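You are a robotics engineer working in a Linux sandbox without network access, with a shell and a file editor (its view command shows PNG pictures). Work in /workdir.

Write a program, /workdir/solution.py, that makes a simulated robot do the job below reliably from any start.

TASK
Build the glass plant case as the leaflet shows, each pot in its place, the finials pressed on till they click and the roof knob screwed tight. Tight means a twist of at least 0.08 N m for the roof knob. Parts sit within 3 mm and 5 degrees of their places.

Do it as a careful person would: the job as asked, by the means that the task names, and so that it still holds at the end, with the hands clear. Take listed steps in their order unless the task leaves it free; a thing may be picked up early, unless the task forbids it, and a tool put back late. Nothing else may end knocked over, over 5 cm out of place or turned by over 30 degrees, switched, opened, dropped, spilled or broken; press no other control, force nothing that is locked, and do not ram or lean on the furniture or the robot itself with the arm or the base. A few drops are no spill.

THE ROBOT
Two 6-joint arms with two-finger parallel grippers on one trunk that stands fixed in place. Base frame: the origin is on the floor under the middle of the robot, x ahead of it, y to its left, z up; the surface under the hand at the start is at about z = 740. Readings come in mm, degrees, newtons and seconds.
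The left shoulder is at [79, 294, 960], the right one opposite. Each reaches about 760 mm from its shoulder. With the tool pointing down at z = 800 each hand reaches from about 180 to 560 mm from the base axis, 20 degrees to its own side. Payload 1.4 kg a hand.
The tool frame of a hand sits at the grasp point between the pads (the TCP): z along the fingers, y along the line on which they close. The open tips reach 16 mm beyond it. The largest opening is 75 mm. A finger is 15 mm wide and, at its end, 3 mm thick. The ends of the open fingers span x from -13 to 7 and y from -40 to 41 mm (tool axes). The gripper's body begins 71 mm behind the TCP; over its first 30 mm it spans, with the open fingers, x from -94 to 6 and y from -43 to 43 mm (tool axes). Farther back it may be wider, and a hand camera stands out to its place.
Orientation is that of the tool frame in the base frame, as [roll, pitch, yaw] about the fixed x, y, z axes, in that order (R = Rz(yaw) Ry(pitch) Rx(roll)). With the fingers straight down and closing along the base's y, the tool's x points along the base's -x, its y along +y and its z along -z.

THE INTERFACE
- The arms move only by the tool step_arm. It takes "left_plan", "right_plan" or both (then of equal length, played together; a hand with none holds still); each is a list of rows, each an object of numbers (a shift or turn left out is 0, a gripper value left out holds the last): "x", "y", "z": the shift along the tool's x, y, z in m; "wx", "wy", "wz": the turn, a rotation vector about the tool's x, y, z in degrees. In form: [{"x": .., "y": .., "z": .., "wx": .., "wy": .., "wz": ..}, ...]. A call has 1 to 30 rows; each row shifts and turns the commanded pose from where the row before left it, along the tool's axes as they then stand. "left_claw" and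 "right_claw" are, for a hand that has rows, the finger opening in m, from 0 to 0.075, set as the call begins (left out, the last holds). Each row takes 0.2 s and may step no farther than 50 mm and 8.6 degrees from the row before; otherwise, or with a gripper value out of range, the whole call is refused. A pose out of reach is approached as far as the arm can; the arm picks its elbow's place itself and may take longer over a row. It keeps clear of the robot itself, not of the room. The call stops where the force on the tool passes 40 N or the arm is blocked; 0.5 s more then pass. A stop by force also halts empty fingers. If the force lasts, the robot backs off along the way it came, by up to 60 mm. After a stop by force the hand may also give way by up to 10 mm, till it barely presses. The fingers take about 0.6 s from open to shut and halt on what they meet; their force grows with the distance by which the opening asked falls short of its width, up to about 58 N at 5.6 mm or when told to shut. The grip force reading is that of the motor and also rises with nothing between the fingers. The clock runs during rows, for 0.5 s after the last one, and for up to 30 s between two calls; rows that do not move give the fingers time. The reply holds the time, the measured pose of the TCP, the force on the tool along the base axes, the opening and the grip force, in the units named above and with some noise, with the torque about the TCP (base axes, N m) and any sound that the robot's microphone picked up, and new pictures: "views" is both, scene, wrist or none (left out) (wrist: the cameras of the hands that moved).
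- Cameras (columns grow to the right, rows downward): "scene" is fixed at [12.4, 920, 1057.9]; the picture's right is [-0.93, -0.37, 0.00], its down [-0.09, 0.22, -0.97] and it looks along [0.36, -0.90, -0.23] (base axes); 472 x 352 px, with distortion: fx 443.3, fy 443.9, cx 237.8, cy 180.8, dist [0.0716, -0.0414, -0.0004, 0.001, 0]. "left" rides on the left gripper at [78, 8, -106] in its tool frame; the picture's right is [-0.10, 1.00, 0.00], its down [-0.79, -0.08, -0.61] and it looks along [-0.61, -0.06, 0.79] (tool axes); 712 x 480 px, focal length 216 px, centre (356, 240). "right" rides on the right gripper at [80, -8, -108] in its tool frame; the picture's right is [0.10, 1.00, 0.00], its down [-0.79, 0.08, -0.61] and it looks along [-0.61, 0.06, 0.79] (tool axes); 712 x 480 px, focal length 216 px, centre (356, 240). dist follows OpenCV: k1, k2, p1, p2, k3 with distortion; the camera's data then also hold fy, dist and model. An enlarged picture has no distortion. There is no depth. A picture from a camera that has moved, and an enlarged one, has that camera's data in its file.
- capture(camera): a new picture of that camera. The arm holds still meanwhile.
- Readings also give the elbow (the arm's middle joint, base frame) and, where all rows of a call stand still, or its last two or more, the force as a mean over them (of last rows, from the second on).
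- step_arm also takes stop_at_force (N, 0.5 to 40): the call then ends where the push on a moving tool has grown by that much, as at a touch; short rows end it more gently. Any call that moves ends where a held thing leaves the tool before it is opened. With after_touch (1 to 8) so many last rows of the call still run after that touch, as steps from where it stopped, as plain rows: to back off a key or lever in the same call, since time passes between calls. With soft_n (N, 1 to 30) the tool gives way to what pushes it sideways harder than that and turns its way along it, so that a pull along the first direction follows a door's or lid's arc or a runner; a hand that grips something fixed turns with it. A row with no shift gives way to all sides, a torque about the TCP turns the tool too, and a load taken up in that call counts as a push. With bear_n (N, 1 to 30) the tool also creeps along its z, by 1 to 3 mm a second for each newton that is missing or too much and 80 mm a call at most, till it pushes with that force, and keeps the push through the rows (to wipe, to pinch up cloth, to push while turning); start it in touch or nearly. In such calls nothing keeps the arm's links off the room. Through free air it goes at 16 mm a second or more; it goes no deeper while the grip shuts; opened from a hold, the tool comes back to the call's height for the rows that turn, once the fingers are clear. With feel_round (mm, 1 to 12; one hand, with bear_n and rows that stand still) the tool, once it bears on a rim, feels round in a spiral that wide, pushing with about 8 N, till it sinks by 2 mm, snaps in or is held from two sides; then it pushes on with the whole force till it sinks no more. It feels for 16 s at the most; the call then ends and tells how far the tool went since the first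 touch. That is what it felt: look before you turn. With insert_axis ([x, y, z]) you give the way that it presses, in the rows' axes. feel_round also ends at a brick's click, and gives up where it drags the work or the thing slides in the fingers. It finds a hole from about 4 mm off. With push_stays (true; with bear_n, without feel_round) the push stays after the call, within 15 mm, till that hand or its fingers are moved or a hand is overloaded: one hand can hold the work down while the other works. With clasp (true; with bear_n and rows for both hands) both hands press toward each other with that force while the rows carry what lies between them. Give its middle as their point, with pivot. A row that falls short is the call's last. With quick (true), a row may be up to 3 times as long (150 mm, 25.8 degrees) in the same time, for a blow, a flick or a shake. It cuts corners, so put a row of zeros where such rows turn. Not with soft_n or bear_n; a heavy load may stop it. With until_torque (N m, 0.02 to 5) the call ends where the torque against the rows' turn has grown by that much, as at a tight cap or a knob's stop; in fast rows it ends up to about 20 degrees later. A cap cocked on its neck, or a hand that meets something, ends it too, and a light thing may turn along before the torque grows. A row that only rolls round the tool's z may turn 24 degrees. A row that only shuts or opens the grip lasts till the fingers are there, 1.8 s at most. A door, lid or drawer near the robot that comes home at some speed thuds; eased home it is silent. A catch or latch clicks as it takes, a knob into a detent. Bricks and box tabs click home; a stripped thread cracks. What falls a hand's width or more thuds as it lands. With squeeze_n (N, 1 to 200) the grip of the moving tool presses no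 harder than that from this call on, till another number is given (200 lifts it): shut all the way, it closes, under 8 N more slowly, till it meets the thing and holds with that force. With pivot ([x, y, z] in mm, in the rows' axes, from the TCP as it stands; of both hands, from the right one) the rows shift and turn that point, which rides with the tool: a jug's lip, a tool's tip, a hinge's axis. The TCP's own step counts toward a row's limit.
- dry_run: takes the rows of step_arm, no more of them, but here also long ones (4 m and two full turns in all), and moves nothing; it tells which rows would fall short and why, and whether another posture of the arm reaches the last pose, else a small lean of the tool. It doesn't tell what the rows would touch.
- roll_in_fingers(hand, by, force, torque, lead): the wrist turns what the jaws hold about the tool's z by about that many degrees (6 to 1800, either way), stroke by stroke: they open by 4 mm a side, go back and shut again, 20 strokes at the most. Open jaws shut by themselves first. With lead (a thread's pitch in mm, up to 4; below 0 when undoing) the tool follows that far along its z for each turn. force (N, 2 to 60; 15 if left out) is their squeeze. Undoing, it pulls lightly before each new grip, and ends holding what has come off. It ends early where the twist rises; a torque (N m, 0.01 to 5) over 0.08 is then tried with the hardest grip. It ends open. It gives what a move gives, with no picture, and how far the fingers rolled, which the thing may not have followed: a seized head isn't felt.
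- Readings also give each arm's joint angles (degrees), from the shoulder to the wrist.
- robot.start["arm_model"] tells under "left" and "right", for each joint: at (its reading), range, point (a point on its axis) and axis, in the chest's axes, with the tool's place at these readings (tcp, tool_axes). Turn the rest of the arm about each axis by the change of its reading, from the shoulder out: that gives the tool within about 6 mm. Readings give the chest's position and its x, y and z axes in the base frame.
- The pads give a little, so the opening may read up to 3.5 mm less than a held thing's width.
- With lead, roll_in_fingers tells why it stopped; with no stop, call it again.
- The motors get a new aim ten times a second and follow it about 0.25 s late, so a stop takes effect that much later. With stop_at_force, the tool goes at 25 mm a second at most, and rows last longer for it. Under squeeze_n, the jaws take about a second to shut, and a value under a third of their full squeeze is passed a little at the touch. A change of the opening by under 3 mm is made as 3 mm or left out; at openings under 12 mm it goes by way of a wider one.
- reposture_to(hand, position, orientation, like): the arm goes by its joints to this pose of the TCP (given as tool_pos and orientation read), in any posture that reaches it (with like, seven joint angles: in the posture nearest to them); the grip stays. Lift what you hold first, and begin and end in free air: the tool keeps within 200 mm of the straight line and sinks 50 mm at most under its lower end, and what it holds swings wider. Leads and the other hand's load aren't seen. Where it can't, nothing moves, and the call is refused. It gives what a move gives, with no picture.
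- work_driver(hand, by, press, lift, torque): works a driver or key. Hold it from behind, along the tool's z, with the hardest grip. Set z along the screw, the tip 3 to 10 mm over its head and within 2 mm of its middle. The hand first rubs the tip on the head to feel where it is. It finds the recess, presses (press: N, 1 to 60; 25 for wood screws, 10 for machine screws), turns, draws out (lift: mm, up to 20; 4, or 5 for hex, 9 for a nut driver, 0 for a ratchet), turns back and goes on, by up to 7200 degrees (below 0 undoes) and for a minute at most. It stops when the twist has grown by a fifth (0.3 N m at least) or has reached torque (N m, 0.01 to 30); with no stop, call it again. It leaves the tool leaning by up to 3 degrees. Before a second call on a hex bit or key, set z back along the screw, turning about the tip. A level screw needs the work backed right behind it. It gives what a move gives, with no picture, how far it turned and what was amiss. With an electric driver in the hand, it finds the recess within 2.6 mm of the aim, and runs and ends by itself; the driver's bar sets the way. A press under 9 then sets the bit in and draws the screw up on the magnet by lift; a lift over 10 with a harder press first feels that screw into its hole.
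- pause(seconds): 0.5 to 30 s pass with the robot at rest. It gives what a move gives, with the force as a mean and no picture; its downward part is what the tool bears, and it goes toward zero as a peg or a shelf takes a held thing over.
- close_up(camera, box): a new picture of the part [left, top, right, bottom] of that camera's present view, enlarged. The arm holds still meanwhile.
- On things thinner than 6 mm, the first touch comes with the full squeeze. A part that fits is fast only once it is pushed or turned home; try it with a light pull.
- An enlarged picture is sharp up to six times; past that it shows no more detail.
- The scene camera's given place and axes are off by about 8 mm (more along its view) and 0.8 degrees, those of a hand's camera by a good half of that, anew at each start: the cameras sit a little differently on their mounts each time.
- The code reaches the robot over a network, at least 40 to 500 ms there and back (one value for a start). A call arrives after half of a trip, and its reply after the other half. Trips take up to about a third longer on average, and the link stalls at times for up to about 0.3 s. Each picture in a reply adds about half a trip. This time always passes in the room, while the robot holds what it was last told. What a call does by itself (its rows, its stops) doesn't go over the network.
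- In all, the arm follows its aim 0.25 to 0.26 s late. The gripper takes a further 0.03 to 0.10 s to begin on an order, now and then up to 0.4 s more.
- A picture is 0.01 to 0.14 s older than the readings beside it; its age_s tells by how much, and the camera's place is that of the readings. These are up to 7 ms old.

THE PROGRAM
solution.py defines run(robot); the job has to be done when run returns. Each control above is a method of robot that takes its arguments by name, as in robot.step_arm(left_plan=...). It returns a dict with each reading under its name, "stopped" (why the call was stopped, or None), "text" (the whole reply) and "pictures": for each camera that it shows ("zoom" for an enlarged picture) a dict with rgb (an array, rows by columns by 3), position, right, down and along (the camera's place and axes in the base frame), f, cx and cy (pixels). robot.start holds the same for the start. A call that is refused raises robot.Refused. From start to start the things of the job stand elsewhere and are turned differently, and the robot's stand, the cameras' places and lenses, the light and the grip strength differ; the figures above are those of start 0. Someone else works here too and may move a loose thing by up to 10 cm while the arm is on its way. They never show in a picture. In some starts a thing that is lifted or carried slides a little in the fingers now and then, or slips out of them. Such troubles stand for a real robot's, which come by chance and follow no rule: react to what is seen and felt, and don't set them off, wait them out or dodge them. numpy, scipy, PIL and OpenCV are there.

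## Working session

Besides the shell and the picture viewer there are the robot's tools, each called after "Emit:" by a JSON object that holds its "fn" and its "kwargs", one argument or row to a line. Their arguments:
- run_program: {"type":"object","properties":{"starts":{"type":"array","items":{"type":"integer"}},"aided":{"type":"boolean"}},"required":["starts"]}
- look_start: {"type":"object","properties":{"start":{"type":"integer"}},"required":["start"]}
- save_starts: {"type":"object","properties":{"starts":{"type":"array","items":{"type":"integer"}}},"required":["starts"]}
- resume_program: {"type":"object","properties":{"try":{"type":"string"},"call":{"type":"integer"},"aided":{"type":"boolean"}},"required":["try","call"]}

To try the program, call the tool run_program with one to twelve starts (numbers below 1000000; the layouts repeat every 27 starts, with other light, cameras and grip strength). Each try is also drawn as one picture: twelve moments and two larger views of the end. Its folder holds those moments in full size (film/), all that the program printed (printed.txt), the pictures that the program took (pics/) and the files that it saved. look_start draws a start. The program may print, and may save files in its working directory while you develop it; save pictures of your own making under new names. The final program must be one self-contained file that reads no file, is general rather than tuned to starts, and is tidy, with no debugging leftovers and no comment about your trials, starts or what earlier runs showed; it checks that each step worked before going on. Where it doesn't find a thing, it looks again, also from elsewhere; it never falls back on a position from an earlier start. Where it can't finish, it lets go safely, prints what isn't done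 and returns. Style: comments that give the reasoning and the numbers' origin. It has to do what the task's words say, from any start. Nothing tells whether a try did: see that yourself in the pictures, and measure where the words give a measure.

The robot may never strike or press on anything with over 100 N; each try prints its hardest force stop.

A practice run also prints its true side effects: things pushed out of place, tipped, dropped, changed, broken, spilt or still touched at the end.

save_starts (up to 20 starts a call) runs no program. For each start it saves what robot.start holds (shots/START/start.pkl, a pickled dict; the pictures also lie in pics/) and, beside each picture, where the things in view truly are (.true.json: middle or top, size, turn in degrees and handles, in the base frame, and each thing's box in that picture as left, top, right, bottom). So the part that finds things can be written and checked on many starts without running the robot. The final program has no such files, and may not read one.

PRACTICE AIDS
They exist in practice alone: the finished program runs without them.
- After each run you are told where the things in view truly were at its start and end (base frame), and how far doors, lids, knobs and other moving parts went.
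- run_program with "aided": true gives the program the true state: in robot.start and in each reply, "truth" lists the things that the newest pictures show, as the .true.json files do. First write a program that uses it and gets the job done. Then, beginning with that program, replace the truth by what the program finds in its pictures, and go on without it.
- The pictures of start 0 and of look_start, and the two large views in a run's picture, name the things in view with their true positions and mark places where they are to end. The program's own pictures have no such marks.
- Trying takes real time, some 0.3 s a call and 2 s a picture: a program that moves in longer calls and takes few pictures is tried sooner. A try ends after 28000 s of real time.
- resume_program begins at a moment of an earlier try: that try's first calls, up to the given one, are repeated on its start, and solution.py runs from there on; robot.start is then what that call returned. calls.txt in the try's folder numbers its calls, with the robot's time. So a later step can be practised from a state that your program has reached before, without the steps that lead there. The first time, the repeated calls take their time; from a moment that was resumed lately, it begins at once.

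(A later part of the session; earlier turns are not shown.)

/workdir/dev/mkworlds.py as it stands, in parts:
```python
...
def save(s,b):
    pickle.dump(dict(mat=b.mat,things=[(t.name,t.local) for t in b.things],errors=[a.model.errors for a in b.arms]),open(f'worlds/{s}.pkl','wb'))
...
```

Emit:
{"fn": "run_program", "kwargs": {
  "starts": [166,179,181,182,184,185,186,188]
}}

```text
start 166: the program ran to its end; ended at 1629 s after 906 calls; force stops 0; side effects: none; picture: runs/080_start166/film.png
truly, at the start (base frame, mm): case plinth middle [537.0, 69.0, 752.0], turned -41.0 degrees; pot grid middle [377.0, 344.0, 758.0], turned 21.0 degrees; orange thumb pot middle [644.0, 506.0, 773.0], turned 19.0 degrees; blue thumb pot middle [361.0, 463.0, 773.0], turned -173.0 degrees; yellow thumb pot middle [324.0, 181.0, 773.0], turned 20.0 degrees; white thumb pot middle [429.0, 550.0, 773.0], turned -4.0 degrees; corner post middle [456.0, -308.0, 819.0], turned -94.0 degrees; corner post middle [502.0, -311.0, 819.0], turned -94.0 degrees; corner post middle [547.0, -315.0, 819.0], turned -94.0 degrees; corner post middle [593.0, -318.0, 819.0], turned -94.0 degrees; short pane middle [530.0, 362.0, 799.0], turned -96.0 degrees; short pane middle [566.0, 358.0, 799.0], turned -96.0 degrees; long pane middle [602.0, 354.0, 799.0], turned -96.0 degrees; long pane middle [638.0, 351.0, 799.0], turned -96.0 degrees; top frame middle [324.0, -92.0, 745.0], turned -94.0 degrees; glazed roof middle [523.0, -138.0, 775.0], turned 2.0 degrees
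truly, at the end (base frame, mm): case plinth middle [395.0, 74.0, 752.0], turned -5.0 degrees; pot grid middle [395.0, 74.0, 764.0], turned -5.0 degrees; orange thumb pot middle [361.0, 99.0, 779.0], turned -126.0 degrees; blue thumb pot middle [434.0, 93.0, 779.0], turned -98.0 degrees; yellow thumb pot middle [357.0, 56.0, 779.0], turned -144.0 degrees; white thumb pot middle [431.0, 49.0, 779.0], turned -7.0 degrees; corner post middle [480.0, 122.0, 821.0], turned -5.0 degrees; corner post middle [470.0, 12.0, 821.0], turned -95.0 degrees; corner post middle [320.0, 136.0, 821.0], turned -5.0 degrees; corner post middle [310.0, 27.0, 821.0], turned -5.0 degrees; short pane middle [315.0, 82.0, 818.0], turned 85.0 degrees; short pane middle [475.0, 67.0, 818.0], turned 85.0 degrees; long pane middle [401.0, 129.0, 818.0], turned 174.0 degrees; long pane middle [390.0, 19.0, 818.0], turned 175.0 degrees; top frame middle [395.0, 74.0, 879.0], turned 174.0 degrees; glazed roof middle [395.0, 74.0, 912.0], turned -6.0 degrees
The finial needs another try: no hand can carry the finial.
The frame needs another try: no hand can carry the frame.
The frame needs another try: no hand can carry the frame.
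The frame needs another try: no hand can carry the frame.
The frame needs another try: no hand can carry the frame.
The frame needs another try: no hand can carry the frame.
The finial needs another try: no hand can carry the frame.
The finial needs another try: the right hand lost its load.
The knob holds a twist of 0.34 N m.
The case is built.

start 179: the program ran to its end; ended at 1389 s after 682 calls; force stops 0; side effects: none; picture: runs/080_start179/film.png
truly, at the start (base frame, mm): case plinth middle [360.0, 42.0, 752.0], turned -101.0 degrees; pot grid middle [264.0, 245.0, 758.0], turned -87.0 degrees; orange thumb pot middle [221.0, 121.0, 773.0], turned 92.0 degrees; blue thumb pot middle [584.0, 462.0, 773.0], turned 129.0 degrees; yellow thumb pot middle [380.0, 324.0, 773.0], turned 175.0 degrees; white thumb pot middle [290.0, 390.0, 773.0], turned -100.0 degrees; corner post middle [465.0, -279.0, 819.0], turned -87.0 degrees; corner post middle [511.0, -276.0, 819.0], turned -87.0 degrees; corner post middle [557.0, -274.0, 819.0], turned -87.0 degrees; corner post middle [603.0, -272.0, 819.0], turned -87.0 degrees; short pane middle [446.0, 328.0, 799.0], turned -95.0 degrees; short pane middle [482.0, 325.0, 799.0], turned -95.0 degrees; long pane middle [518.0, 321.0, 799.0], turned -95.0 degrees; long pane middle [553.0, 318.0, 799.0], turned -95.0 degrees; top frame middle [345.0, -227.0, 745.0], turned -91.0 degrees; glazed roof middle [539.0, -137.0, 775.0], turned 91.0 degrees
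truly, at the end (base frame, mm): case plinth middle [360.0, 42.0, 752.0], turned -101.0 degrees; pot grid middle [360.0, 42.0, 764.0], turned -101.0 degrees; orange thumb pot middle [388.0, 73.0, 779.0], turned -65.0 degrees; blue thumb pot middle [376.0, 3.0, 779.0], turned 77.0 degrees; yellow thumb pot middle [346.0, 81.0, 779.0], turned 125.0 degrees; white thumb pot middle [332.0, 10.0, 779.0], turned 41.0 degrees; corner post middle [429.0, 111.0, 821.0], turned -11.0 degrees; corner post middle [321.0, 131.0, 821.0], turned -11.0 degrees; corner post middle [400.0, -47.0, 821.0], turned -11.0 degrees; corner post middle [291.0, -26.0, 821.0], turned -11.0 degrees; short pane middle [376.0, 121.0, 818.0], turned 169.0 degrees; short pane middle [346.0, -37.0, 818.0], turned 169.0 degrees; long pane middle [306.0, 53.0, 818.0], turned 79.0 degrees; long pane middle [414.0, 33.0, 818.0], turned 79.0 degrees; top frame middle [360.0, 42.0, 879.0], turned -101.0 degrees; glazed roof middle [360.0, 43.0, 912.0], turned 78.0 degrees
The knob holds a twist of 0.35 N m.
The case is built.

start 181: the program ran to its end; ended at 1256 s after 746 calls; force stops 0; side effects: none; picture: runs/080_start181/film.png
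truly, at the start (base frame, mm): case plinth middle [376.0, 65.0, 752.0], turned 69.0 degrees; pot grid middle [325.0, 307.0, 758.0], turned 54.0 degrees; orange thumb pot middle [484.0, 446.0, 773.0], turned -93.0 degrees; blue thumb pot middle [392.0, 434.0, 773.0], turned -45.0 degrees; yellow thumb pot middle [578.0, 50.0, 773.0], turned 88.0 degrees; white thumb pot middle [203.0, 398.0, 773.0], turned -136.0 degrees; corner post middle [484.0, -322.0, 819.0], turned -90.0 degrees; corner post middle [530.0, -322.0, 819.0], turned -90.0 degrees; corner post middle [576.0, -322.0, 819.0], turned -90.0 degrees; corner post middle [622.0, -321.0, 819.0], turned -90.0 degrees; short pane middle [451.0, 295.0, 799.0], turned -90.0 degrees; short pane middle [487.0, 295.0, 799.0], turned -90.0 degrees; long pane middle [523.0, 295.0, 799.0], turned -90.0 degrees; long pane middle [559.0, 295.0, 799.0], turned -90.0 degrees; top frame middle [313.0, -223.0, 745.0], turned -106.0 degrees; glazed roof middle [499.0, -189.0, 775.0], turned -87.0 degrees
truly, at the end (base frame, mm): case plinth middle [332.0, 36.0, 752.0], turned 83.0 degrees; pot grid middle [332.0, 36.0, 764.0], turned 83.0 degrees; orange thumb pot middle [359.0, 70.0, 779.0], turned -82.0 degrees; blue thumb pot middle [349.0, -2.0, 779.0], turned 173.0 degrees; yellow thumb pot middle [316.0, 74.0, 779.0], turned 82.0 degrees; white thumb pot middle [306.0, 4.0, 779.0], turned 116.0 degrees; corner post middle [396.0, 109.0, 821.0], turned -7.0 degrees; corner post middle [287.0, 123.0, 821.0], turned -7.0 degrees; corner post middle [376.0, -50.0, 821.0], turned -7.0 degrees; corner post middle [267.0, -36.0, 821.0], turned -7.0 degrees; short pane middle [343.0, 116.0, 818.0], turned 172.0 degrees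; short pane middle [322.0, -43.0, 818.0], turned 172.0 degrees; long pane middle [277.0, 43.0, 818.0], turned 82.0 degrees; long pane middle [386.0, 30.0, 818.0], turned -98.0 degrees; top frame middle [332.0, 36.0, 879.0], turned -98.0 degrees; glazed roof middle [331.0, 36.0, 912.0], turned -99.0 degrees
The white pot needs another try: the white pot is not where it was expected.
The knob holds a twist of 0.23 N m.
The case is built.

start 182: the program ran to its end; ended at 1189 s after 741 calls; force stops 0; side effects: none; picture: runs/080_start182/film.png
truly, at the start (base frame, mm): case plinth middle [357.0, -69.0, 752.0], turned -168.0 degrees; pot grid middle [273.0, 131.0, 758.0], turned -89.0 degrees; orange thumb pot middle [190.0, 199.0, 773.0], turned -98.0 degrees; blue thumb pot middle [295.0, 290.0, 773.0], turned -7.0 degrees; yellow thumb pot middle [540.0, 81.0, 773.0], turned 177.0 degrees; white thumb pot middle [382.0, 428.0, 773.0], turned 46.0 degrees; corner post middle [385.0, -392.0, 819.0], turned -104.0 degrees; corner post middle [430.0, -403.0, 819.0], turned -104.0 degrees; corner post middle [474.0, -414.0, 819.0], turned -104.0 degrees; corner post middle [519.0, -425.0, 819.0], turned -104.0 degrees; short pane middle [374.0, 222.0, 799.0], turned -92.0 degrees; short pane middle [410.0, 221.0, 799.0], turned -92.0 degrees; long pane middle [446.0, 220.0, 799.0], turned -92.0 degrees; long pane middle [482.0, 219.0, 799.0], turned -92.0 degrees; top frame middle [252.0, -272.0, 745.0], turned -92.0 degrees; glazed roof middle [474.0, -257.0, 775.0], turned 11.0 degrees
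truly, at the end (base frame, mm): case plinth middle [328.0, -34.0, 752.0], turned 179.0 degrees; pot grid middle [329.0, -35.0, 764.0], turned -1.0 degrees; orange thumb pot middle [291.0, -12.0, 779.0], turned 142.0 degrees; blue thumb pot middle [365.0, -13.0, 779.0], turned -36.0 degrees; yellow thumb pot middle [292.0, -55.0, 779.0], turned 58.0 degrees; white thumb pot middle [364.0, -58.0, 779.0], turned 43.0 degrees; corner post middle [409.0, 19.0, 821.0], turned -91.0 degrees; corner post middle [407.0, -91.0, 821.0], turned -91.0 degrees; corner post middle [249.0, 22.0, 821.0], turned -1.0 degrees; corner post middle [247.0, -88.0, 821.0], turned -1.0 degrees; short pane middle [248.0, -33.0, 818.0], turned -91.0 degrees; short pane middle [408.0, -36.0, 818.0], turned -92.0 degrees; long pane middle [328.0, 21.0, 818.0], turned -1.0 degrees; long pane middle [327.0, -89.0, 818.0], turned -1.0 degrees; top frame middle [328.0, -34.0, 879.0], turned 179.0 degrees; glazed roof middle [328.0, -34.0, 912.0], turned -2.0 degrees
The knob holds a twist of 0.39 N m.
The case is built.

start 184: the program ran to its end; ended at 1559 s after 880 calls; force stops 0; side effects: none; picture: runs/080_start184/film.png
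truly, at the start (base frame, mm): case plinth middle [378.0, 136.0, 752.0], turned -93.0 degrees; pot grid middle [548.0, 156.0, 758.0], turned 173.0 degrees; orange thumb pot middle [534.0, 476.0, 773.0], turned -161.0 degrees; blue thumb pot middle [255.0, 208.0, 773.0], turned -119.0 degrees; yellow thumb pot middle [355.0, 491.0, 773.0], turned 7.0 degrees; white thumb pot middle [626.0, 388.0, 773.0], turned 132.0 degrees; corner post middle [433.0, -303.0, 819.0], turned -86.0 degrees; corner post middle [478.0, -300.0, 819.0], turned -86.0 degrees; corner post middle [524.0, -297.0, 819.0], turned -86.0 degrees; corner post middle [570.0, -294.0, 819.0], turned -86.0 degrees; short pane middle [441.0, 345.0, 799.0], turned -90.0 degrees; short pane middle [477.0, 345.0, 799.0], turned -90.0 degrees; long pane middle [513.0, 345.0, 799.0], turned -90.0 degrees; long pane middle [549.0, 345.0, 799.0], turned -90.0 degrees; top frame middle [350.0, -122.0, 745.0], turned -91.0 degrees; glazed roof middle [561.0, -48.0, 775.0], turned -113.0 degrees
truly, at the end (base frame, mm): case plinth middle [378.0, 136.0, 752.0], turned -93.0 degrees; pot grid middle [379.0, 136.0, 764.0], turned 87.0 degrees; orange thumb pot middle [402.0, 170.0, 779.0], turned 138.0 degrees; blue thumb pot middle [399.0, 99.0, 779.0], turned -151.0 degrees; yellow thumb pot middle [359.0, 172.0, 779.0], turned -113.0 degrees; white thumb pot middle [355.0, 102.0, 779.0], turned -169.0 degrees; corner post middle [438.0, 213.0, 821.0], turned -3.0 degrees; corner post middle [328.0, 219.0, 821.0], turned -3.0 degrees; corner post middle [429.0, 53.0, 821.0], turned -3.0 degrees; corner post middle [319.0, 59.0, 821.0], turned -93.0 degrees; short pane middle [384.0, 216.0, 818.0], turned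 -3.0 degrees; short pane middle [374.0, 56.0, 818.0], turned -4.0 degrees; long pane middle [323.0, 139.0, 818.0], turned -94.0 degrees; long pane middle [433.0, 134.0, 818.0], turned 86.0 degrees; top frame middle [378.0, 136.0, 879.0], turned -94.0 degrees; glazed roof middle [378.0, 136.0, 912.0], turned -95.0 degrees
The post needs another try: the post does not sit in its place.
The post needs another try: the post does not go in.
The knob holds a twist of 0.41 N m.
The case is built.

start 185: the program ran to its end; ended at 1410 s after 745 calls; force stops 0; side effects: none; picture: runs/080_start185/film.png
truly, at the start (base frame, mm): case plinth middle [464.0, -33.0, 752.0], turned 110.0 degrees; pot grid middle [218.0, 67.0, 758.0], turned 108.0 degrees; orange thumb pot middle [260.0, 333.0, 773.0], turned -58.0 degrees; blue thumb pot middle [285.0, 413.0, 773.0], turned 4.0 degrees; yellow thumb pot middle [560.0, 302.0, 773.0], turned -37.0 degrees; white thumb pot middle [329.0, 142.0, 773.0], turned 27.0 degrees; corner post middle [401.0, -394.0, 819.0], turned -92.0 degrees; corner post middle [447.0, -396.0, 819.0], turned -92.0 degrees; corner post middle [493.0, -398.0, 819.0], turned -92.0 degrees; corner post middle [539.0, -399.0, 819.0], turned -92.0 degrees; short pane middle [392.0, 227.0, 799.0], turned -90.0 degrees; short pane middle [428.0, 227.0, 799.0], turned -90.0 degrees; long pane middle [464.0, 226.0, 799.0], turned -90.0 degrees; long pane middle [500.0, 226.0, 799.0], turned -90.0 degrees; top frame middle [283.0, -303.0, 745.0], turned -96.0 degrees; glazed roof middle [432.0, -275.0, 775.0], turned -90.0 degrees
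truly, at the end (base frame, mm): case plinth middle [384.0, -3.0, 752.0], turned 85.0 degrees; pot grid middle [384.0, -3.0, 764.0], turned 85.0 degrees; orange thumb pot middle [409.0, 30.0, 779.0], turned 63.0 degrees; blue thumb pot middle [404.0, -41.0, 779.0], turned -116.0 degrees; yellow thumb pot middle [366.0, 35.0, 779.0], turned -20.0 degrees; white thumb pot middle [358.0, -36.0, 779.0], turned 1.0 degrees; corner post middle [446.0, 71.0, 821.0], turned -5.0 degrees; corner post middle [336.0, 81.0, 821.0], turned -6.0 degrees; corner post middle [431.0, -88.0, 821.0], turned -95.0 degrees; corner post middle [322.0, -78.0, 821.0], turned -5.0 degrees; short pane middle [392.0, 76.0, 818.0], turned -6.0 degrees; short pane middle [377.0, -83.0, 818.0], turned -5.0 degrees; long pane middle [329.0, 1.0, 818.0], turned -95.0 degrees; long pane middle [438.0, -9.0, 818.0], turned -96.0 degrees; top frame middle [384.0, -4.0, 879.0], turned 84.0 degrees; glazed roof middle [384.0, -4.0, 912.0], turned -96.0 degrees
The finial needs another try: the right hand lost its load.
The knob holds a twist of 0.31 N m.
The case is built.

start 186: the program ran to its end; ended at 1224 s after 689 calls; force stops 0; side effects: none; picture: runs/080_start186/film.png
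truly, at the start (base frame, mm): case plinth middle [406.0, 57.0, 752.0], turned -59.0 degrees; pot grid middle [276.0, 268.0, 758.0], turned -5.0 degrees; orange thumb pot middle [311.0, 481.0, 773.0], turned -11.0 degrees; blue thumb pot middle [268.0, 378.0, 773.0], turned -60.0 degrees; yellow thumb pot middle [469.0, 498.0, 773.0], turned -80.0 degrees; white thumb pot middle [683.0, 225.0, 773.0], turned 126.0 degrees; corner post middle [363.0, -341.0, 819.0], turned -103.0 degrees; corner post middle [408.0, -351.0, 819.0], turned -103.0 degrees; corner post middle [453.0, -361.0, 819.0], turned -103.0 degrees; corner post middle [498.0, -372.0, 819.0], turned -103.0 degrees; short pane middle [403.0, 328.0, 799.0], turned -88.0 degrees; short pane middle [439.0, 329.0, 799.0], turned -88.0 degrees; long pane middle [475.0, 331.0, 799.0], turned -88.0 degrees; long pane middle [511.0, 332.0, 799.0], turned -88.0 degrees; top frame middle [350.0, -201.0, 745.0], turned -6.0 degrees; glazed roof middle [577.0, -198.0, 775.0], turned 129.0 degrees
truly, at the end (base frame, mm): case plinth middle [324.0, 60.0, 752.0], turned -84.0 degrees; pot grid middle [324.0, 60.0, 764.0], turned 95.0 degrees; orange thumb pot middle [343.0, 98.0, 779.0], turned 41.0 degrees; blue thumb pot middle [350.0, 26.0, 779.0], turned 113.0 degrees; yellow thumb pot middle [299.0, 94.0, 779.0], turned -71.0 degrees; white thumb pot middle [307.0, 22.0, 779.0], turned 60.0 degrees; corner post middle [371.0, 145.0, 821.0], turned 6.0 degrees; corner post middle [262.0, 135.0, 821.0], turned 6.0 degrees; corner post middle [387.0, -14.0, 821.0], turned -85.0 degrees; corner post middle [277.0, -25.0, 821.0], turned 5.0 degrees; short pane middle [317.0, 140.0, 818.0], turned -175.0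 degrees; short pane middle [332.0, -19.0, 818.0], turned -175.0 degrees; long pane middle [269.0, 56.0, 818.0], turned 95.0 degrees; long pane middle [379.0, 66.0, 818.0], turned 95.0 degrees; top frame middle [324.0, 60.0, 879.0], turned 95.0 degrees; glazed roof middle [324.0, 61.0, 912.0], turned 94.0 degrees
The frame needs another try: the frame is not where it was expected.
The knob holds a twist of 0.46 N m.
The case is built.

start 188: the program ran to its end; ended at 1400 s after 757 calls; force stops 0; side effects: none; picture: runs/080_start188/film.png
truly, at the start (base frame, mm): case plinth middle [506.0, 123.0, 752.0], turned -107.0 degrees; pot grid middle [327.0, 381.0, 758.0], turned -101.0 degrees; orange thumb pot middle [326.0, 217.0, 773.0], turned 149.0 degrees; blue thumb pot middle [520.0, 526.0, 773.0], turned -106.0 degrees; yellow thumb pot middle [372.0, 517.0, 773.0], turned 50.0 degrees; white thumb pot middle [752.0, 390.0, 773.0], turned 44.0 degrees; corner post middle [495.0, -191.0, 819.0], turned -87.0 degrees; corner post middle [540.0, -189.0, 819.0], turned -87.0 degrees; corner post middle [586.0, -187.0, 819.0], turned -87.0 degrees; corner post middle [632.0, -185.0, 819.0], turned -87.0 degrees; short pane middle [447.0, 349.0, 799.0], turned -77.0 degrees; short pane middle [482.0, 357.0, 799.0], turned -77.0 degrees; long pane middle [517.0, 365.0, 799.0], turned -77.0 degrees; long pane middle [552.0, 373.0, 799.0], turned -77.0 degrees; top frame middle [375.0, -103.0, 745.0], turned -89.0 degrees; glazed roof middle [560.0, -70.0, 775.0], turned -165.0 degrees
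truly, at the end (base frame, mm): case plinth middle [368.0, 107.0, 752.0], turned -95.0 degrees; pot grid middle [368.0, 107.0, 764.0], turned -95.0 degrees; orange thumb pot middle [393.0, 142.0, 779.0], turned 17.0 degrees; blue thumb pot middle [387.0, 70.0, 779.0], turned -158.0 degrees; yellow thumb pot middle [350.0, 144.0, 779.0], turned -72.0 degrees; white thumb pot middle [344.0, 73.0, 779.0], turned 42.0 degrees; corner post middle [430.0, 182.0, 821.0], turned -5.0 degrees; corner post middle [320.0, 192.0, 821.0], turned -5.0 degrees; corner post middle [415.0, 23.0, 821.0], turned -5.0 degrees; corner post middle [306.0, 33.0, 821.0], turned -5.0 degrees; short pane middle [376.0, 187.0, 818.0], turned -6.0 degrees; short pane middle [361.0, 27.0, 818.0], turned -5.0 degrees; long pane middle [313.0, 112.0, 818.0], turned -96.0 degrees; long pane middle [423.0, 103.0, 818.0], turned -96.0 degrees; top frame middle [368.0, 108.0, 879.0], turned -96.0 degrees; glazed roof middle [368.0, 108.0, 912.0], turned -97.0 degrees
The knob holds a twist of 0.41 N m.
The case is built.
```

Emit:
{"fn": "run_program", "kwargs": {
  "starts": [198,200,203,207]
}}

```text
start 198: the program ran to its end; ended at 1397 s after 834 calls; force stops 0; side effects: none; picture: runs/081_start198/film.png
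truly, at the start (base frame, mm): case plinth middle [511.0, 55.0, 752.0], turned 102.0 degrees; pot grid middle [400.0, 341.0, 758.0], turned 89.0 degrees; orange thumb pot middle [340.0, 114.0, 773.0], turned -12.0 degrees; blue thumb pot middle [559.0, 530.0, 773.0], turned -114.0 degrees; yellow thumb pot middle [374.0, 491.0, 773.0], turned 93.0 degrees; white thumb pot middle [695.0, 307.0, 773.0], turned 9.0 degrees; corner post middle [505.0, -331.0, 819.0], turned -86.0 degrees; corner post middle [551.0, -328.0, 819.0], turned -86.0 degrees; corner post middle [597.0, -324.0, 819.0], turned -86.0 degrees; corner post middle [642.0, -320.0, 819.0], turned -86.0 degrees; short pane middle [505.0, 274.0, 799.0], turned -77.0 degrees; short pane middle [540.0, 282.0, 799.0], turned -77.0 degrees; long pane middle [575.0, 290.0, 799.0], turned -77.0 degrees; long pane middle [610.0, 299.0, 799.0], turned -77.0 degrees; top frame middle [495.0, -184.0, 745.0], turned -9.0 degrees; glazed roof middle [680.0, -30.0, 775.0], turned 101.0 degrees
truly, at the end (base frame, mm): case plinth middle [413.0, 7.0, 752.0], turned 88.0 degrees; pot grid middle [414.0, 7.0, 764.0], turned 88.0 degrees; orange thumb pot middle [437.0, 42.0, 779.0], turned -56.0 degrees; blue thumb pot middle [435.0, -30.0, 779.0], turned 146.0 degrees; yellow thumb pot middle [394.0, 43.0, 779.0], turned -22.0 degrees; white thumb pot middle [389.0, -29.0, 779.0], turned 23.0 degrees; corner post middle [471.0, 85.0, 821.0], turned -2.0 degrees; corner post middle [361.0, 89.0, 821.0], turned -2.0 degrees; corner post middle [466.0, -75.0, 821.0], turned -92.0 degrees; corner post middle [356.0, -71.0, 821.0], turned -2.0 degrees; short pane middle [417.0, 87.0, 818.0], turned -2.0 degrees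; short pane middle [411.0, -73.0, 818.0], turned -2.0 degrees; long pane middle [358.0, 10.0, 818.0], turned -92.0 degrees; long pane middle [468.0, 6.0, 818.0], turned -92.0 degrees; top frame middle [413.0, 7.0, 879.0], turned -92.0 degrees; glazed roof middle [413.0, 7.0, 912.0], turned 87.0 degrees
The grid needs another try: the grid is not where it was expected.
The frame needs another try: the right hand lost its load.
The knob holds a twist of 0.42 N m.
The case is built.

start 200: the program ran to its end; ended at 1426 s after 693 calls; force stops 0; side effects: none; picture: runs/081_start200/film.png
truly, at the start (base frame, mm): case plinth middle [296.0, 64.0, 752.0], turned -63.0 degrees; pot grid middle [210.0, 346.0, 758.0], turned 103.0 degrees; orange thumb pot middle [326.0, 366.0, 773.0], turned -33.0 degrees; blue thumb pot middle [428.0, 447.0, 773.0], turned -81.0 degrees; yellow thumb pot middle [354.0, 477.0, 773.0], turned -178.0 degrees; white thumb pot middle [256.0, 478.0, 773.0], turned -42.0 degrees; corner post middle [475.0, -234.0, 819.0], turned -100.0 degrees; corner post middle [520.0, -242.0, 819.0], turned -100.0 degrees; corner post middle [565.0, -250.0, 819.0], turned -100.0 degrees; corner post middle [610.0, -259.0, 819.0], turned -100.0 degrees; short pane middle [404.0, 293.0, 799.0], turned -90.0 degrees; short pane middle [440.0, 293.0, 799.0], turned -90.0 degrees; long pane middle [476.0, 293.0, 799.0], turned -90.0 degrees; long pane middle [512.0, 293.0, 799.0], turned -90.0 degrees; top frame middle [338.0, -184.0, 745.0], turned 106.0 degrees; glazed roof middle [516.0, -20.0, 775.0], turned 70.0 degrees
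truly, at the end (base frame, mm): case plinth middle [296.0, 64.0, 752.0], turned -63.0 degrees; pot grid middle [297.0, 64.0, 764.0], turned 117.0 degrees; orange thumb pot middle [299.0, 105.0, 779.0], turned -30.0 degrees; blue thumb pot middle [334.0, 42.0, 779.0], turned 161.0 degrees; yellow thumb pot middle [260.0, 86.0, 779.0], turned -104.0 degrees; white thumb pot middle [294.0, 22.0, 779.0], turned -156.0 degrees; corner post middle [309.0, 160.0, 821.0], turned -63.0 degrees; corner post middle [211.0, 110.0, 821.0], turned 27.0 degrees; corner post middle [382.0, 18.0, 821.0], turned -63.0 degrees; corner post middle [284.0, -33.0, 821.0], turned 27.0 degrees; short pane middle [260.0, 135.0, 818.0], turned 27.0 degrees; short pane middle [334.0, -7.0, 818.0], turned 27.0 degrees; long pane middle [247.0, 39.0, 818.0], turned -63.0 degrees; long pane middle [345.0, 90.0, 818.0], turned -63.0 degrees; top frame middle [296.0, 64.0, 879.0], turned 117.0 degrees; glazed roof middle [296.0, 64.0, 912.0], turned 116.0 degrees
The knob holds a twist of 0.42 N m.
The case is built.

start 203: the program ran to its end; ended at 1348 s after 718 calls; force stops 0; side effects: none; picture: runs/081_start203/film.png
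truly, at the start (base frame, mm): case plinth middle [445.0, 94.0, 752.0], turned -96.0 degrees; pot grid middle [340.0, 297.0, 758.0], turned -90.0 degrees; orange thumb pot middle [424.0, 439.0, 773.0], turned -42.0 degrees; blue thumb pot middle [410.0, 542.0, 773.0], turned -173.0 degrees; yellow thumb pot middle [514.0, 515.0, 773.0], turned -34.0 degrees; white thumb pot middle [428.0, 313.0, 773.0], turned 5.0 degrees; corner post middle [508.0, -305.0, 819.0], turned -91.0 degrees; corner post middle [554.0, -305.0, 819.0], turned -91.0 degrees; corner post middle [600.0, -306.0, 819.0], turned -91.0 degrees; corner post middle [646.0, -307.0, 819.0], turned -91.0 degrees; short pane middle [490.0, 334.0, 799.0], turned -96.0 degrees; short pane middle [525.0, 331.0, 799.0], turned -96.0 degrees; long pane middle [561.0, 327.0, 799.0], turned -96.0 degrees; long pane middle [597.0, 323.0, 799.0], turned -96.0 degrees; top frame middle [380.0, -145.0, 745.0], turned -89.0 degrees; glazed roof middle [383.0, -408.0, 775.0], turned -8.0 degrees
truly, at the end (base frame, mm): case plinth middle [388.0, 84.0, 752.0], turned -83.0 degrees; pot grid middle [388.0, 83.0, 764.0], turned -83.0 degrees; orange thumb pot middle [405.0, 121.0, 779.0], turned 102.0 degrees; blue thumb pot middle [414.0, 50.0, 779.0], turned 78.0 degrees; yellow thumb pot middle [363.0, 115.0, 779.0], turned -83.0 degrees; white thumb pot middle [371.0, 46.0, 779.0], turned 120.0 degrees; corner post middle [433.0, 170.0, 821.0], turned -83.0 degrees; corner post middle [324.0, 156.0, 821.0], turned 7.0 degrees; corner post middle [453.0, 11.0, 821.0], turned -83.0 degrees; corner post middle [343.0, -3.0, 821.0], turned 7.0 degrees; short pane middle [379.0, 163.0, 818.0], turned -173.0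 degrees; short pane middle [399.0, 4.0, 818.0], turned -173.0 degrees; long pane middle [334.0, 77.0, 818.0], turned 97.0 degrees; long pane middle [443.0, 91.0, 818.0], turned 97.0 degrees; top frame middle [388.0, 84.0, 879.0], turned -83.0 degrees; glazed roof middle [388.0, 84.0, 912.0], turned 96.0 degrees
The knob holds a twist of 0.29 N m.
The case is built.

start 207: the program ran to its end; ended at 1427 s after 724 calls; force stops 0; side effects: none; picture: runs/081_start207/film.png
truly, at the start (base frame, mm): case plinth middle [450.0, 93.0, 752.0], turned -1.0 degrees; pot grid middle [309.0, 262.0, 758.0], turned -172.0 degrees; orange thumb pot middle [295.0, 124.0, 773.0], turned 101.0 degrees; blue thumb pot middle [292.0, 365.0, 773.0], turned -22.0 degrees; yellow thumb pot middle [355.0, 475.0, 773.0], turned 75.0 degrees; white thumb pot middle [527.0, 491.0, 773.0], turned -156.0 degrees; corner post middle [322.0, -319.0, 819.0], turned -97.0 degrees; corner post middle [368.0, -325.0, 819.0], turned -97.0 degrees; corner post middle [414.0, -330.0, 819.0], turned -97.0 degrees; corner post middle [459.0, -336.0, 819.0], turned -97.0 degrees; short pane middle [433.0, 301.0, 799.0], turned -95.0 degrees; short pane middle [469.0, 298.0, 799.0], turned -95.0 degrees; long pane middle [505.0, 294.0, 799.0], turned -95.0 degrees; long pane middle [541.0, 291.0, 799.0], turned -95.0 degrees; top frame middle [324.0, -104.0, 745.0], turned -98.0 degrees; glazed roof middle [485.0, -154.0, 775.0], turned -79.0 degrees
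truly, at the end (base frame, mm): case plinth middle [377.0, 74.0, 752.0], turned -2.0 degrees; pot grid middle [378.0, 74.0, 764.0], turned 178.0 degrees; orange thumb pot middle [342.0, 98.0, 779.0], turned -164.0 degrees; blue thumb pot middle [414.0, 94.0, 779.0], turned -104.0 degrees; yellow thumb pot middle [341.0, 53.0, 779.0], turned 3.0 degrees; white thumb pot middle [413.0, 50.0, 779.0], turned -151.0 degrees; corner post middle [460.0, 126.0, 821.0], turned -92.0 degrees; corner post middle [455.0, 16.0, 821.0], turned -92.0 degrees; corner post middle [300.0, 132.0, 821.0], turned -2.0 degrees; corner post middle [295.0, 22.0, 821.0], turned -3.0 degrees; short pane middle [298.0, 78.0, 818.0], turned 87.0 degrees; short pane middle [458.0, 70.0, 818.0], turned 87.0 degrees; long pane middle [381.0, 129.0, 818.0], turned 177.0 degrees; long pane middle [376.0, 19.0, 818.0], turned 178.0 degrees; top frame middle [378.0, 74.0, 879.0], turned 177.0 degrees; glazed roof middle [378.0, 74.0, 912.0], turned -3.0 degrees
The knob holds a twist of 0.42 N m.
The case is built.
```

```bash
cd /workdir && cmp solution.py dev/clean_v15.py && cmp solution.py runs/081_start207/solution.py && echo same; grep -nE "open\(|pickle|truth|TODO|debug" solution.py; python3 - <<'E'
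from PIL import Image, ImageDraw
import glob
R=sorted(glob.glob('runs/080_*'))+sorted(glob.glob('runs/081_*'))
M=Image.new('RGB',(640*3,400*4))
for i,r in enumerate(R):
    im=Image.open(sorted(glob.glob(r+'/film/*.png'))[-1]).convert('RGB')
    M.paste(im,((i%3)*640,(i//3)*400)); ImageDraw.Draw(M).text(((i%3)*640+4,(i//3)*400+4),r[-3:],fill=(255,255,0))
M.save('/tmp/ends.png')
E
```

```text
same
```

View /tmp/ends.png

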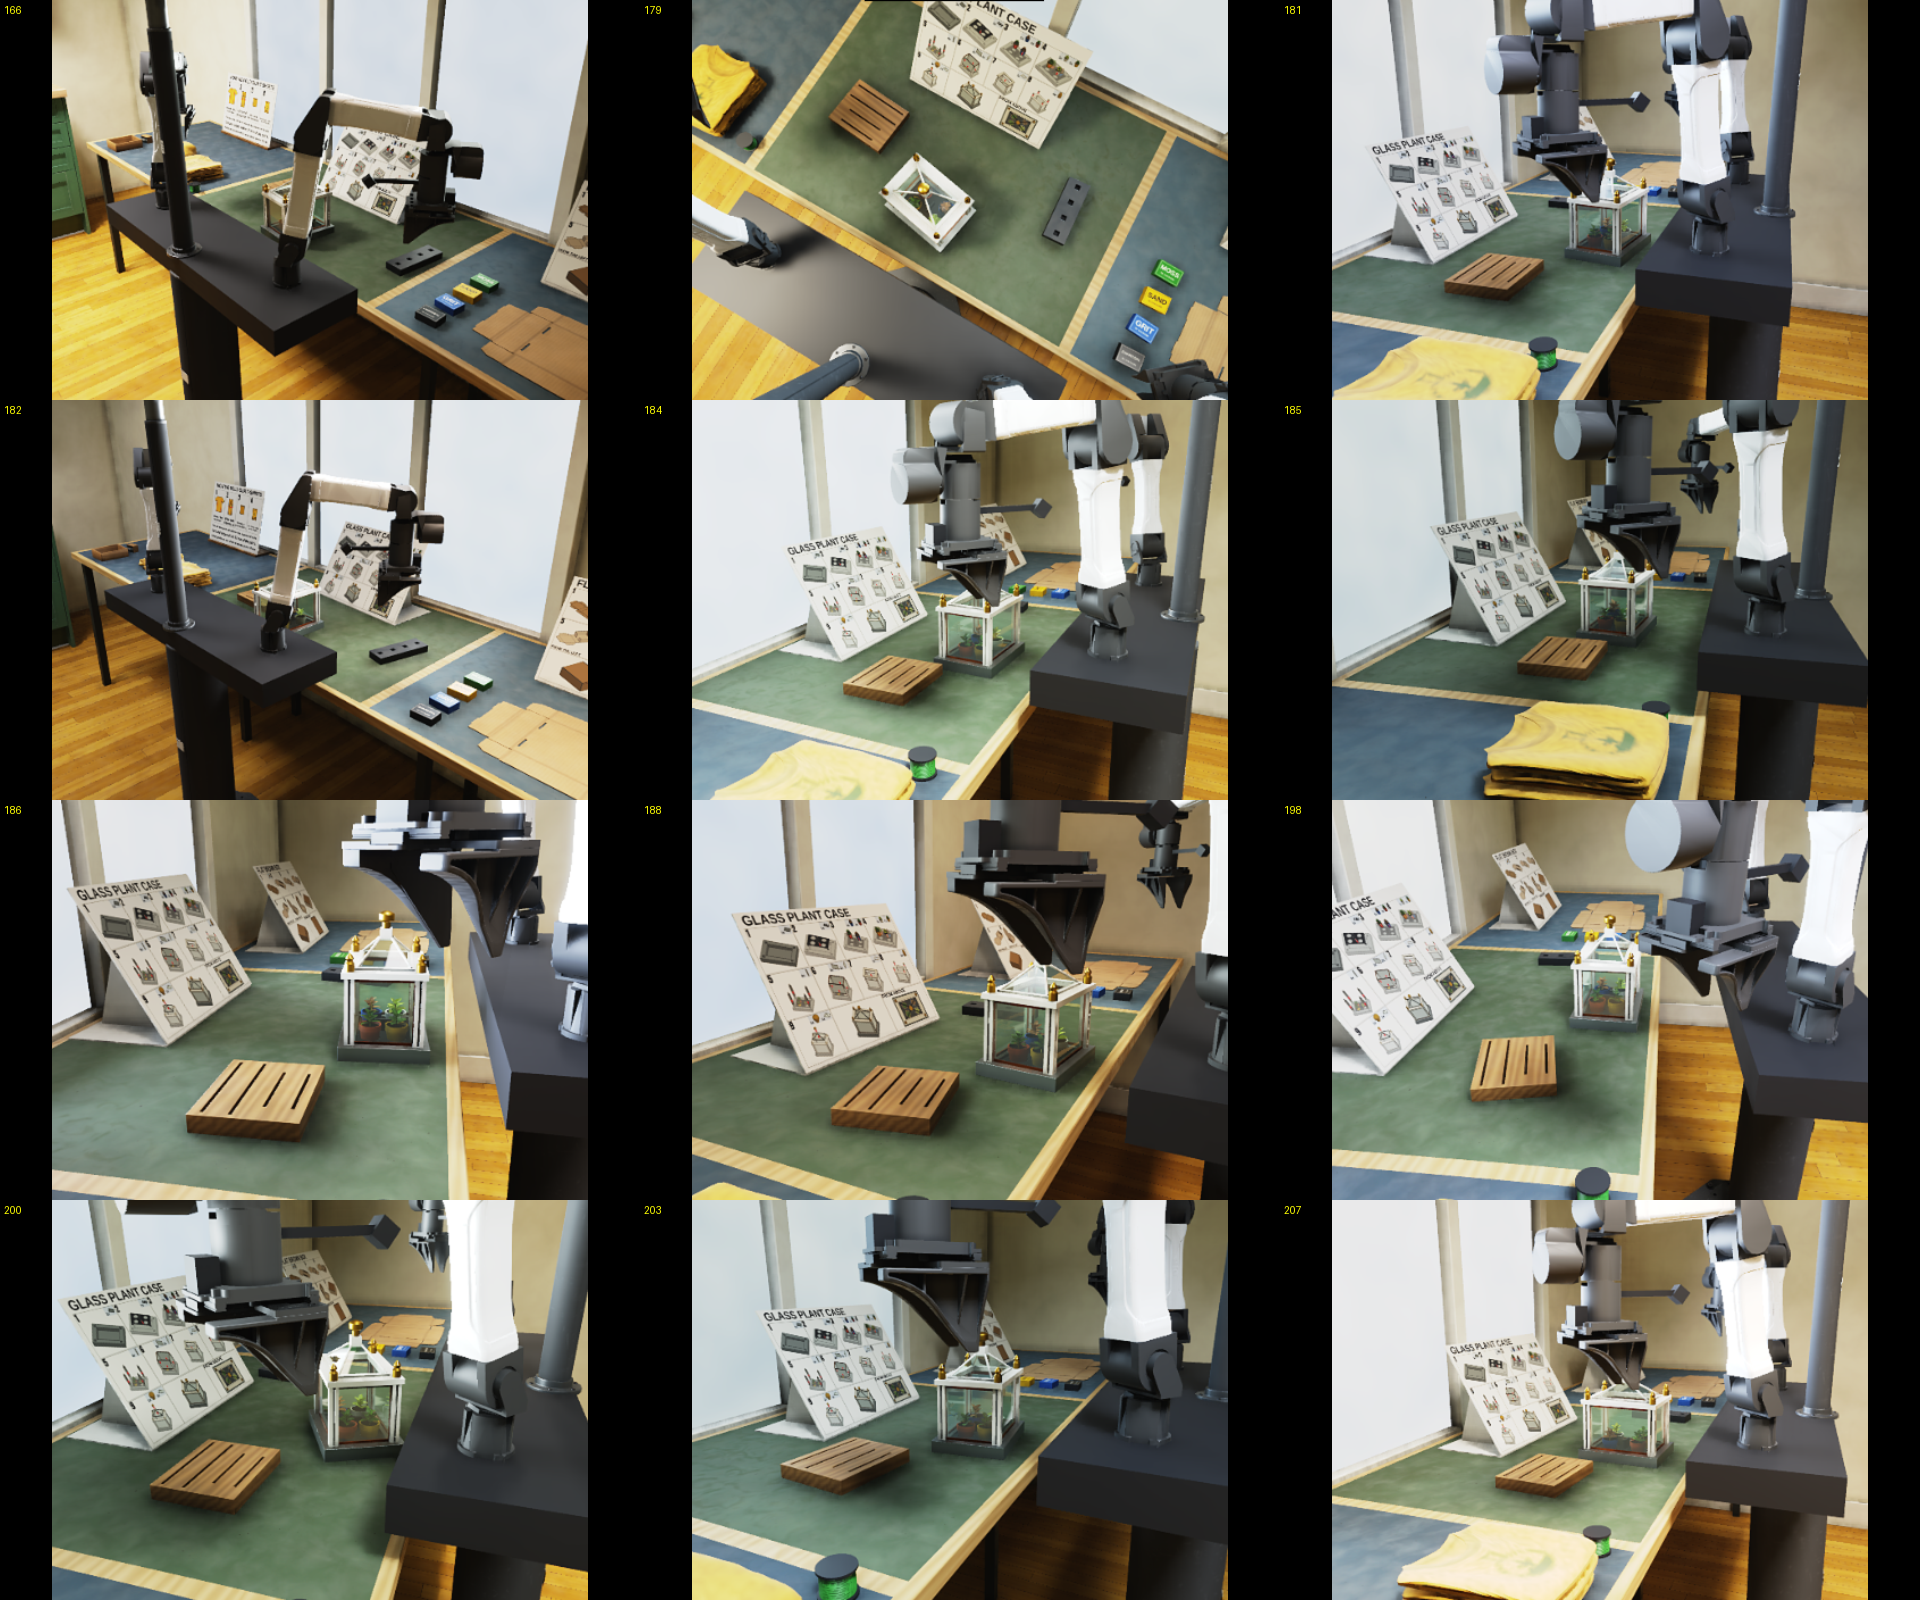

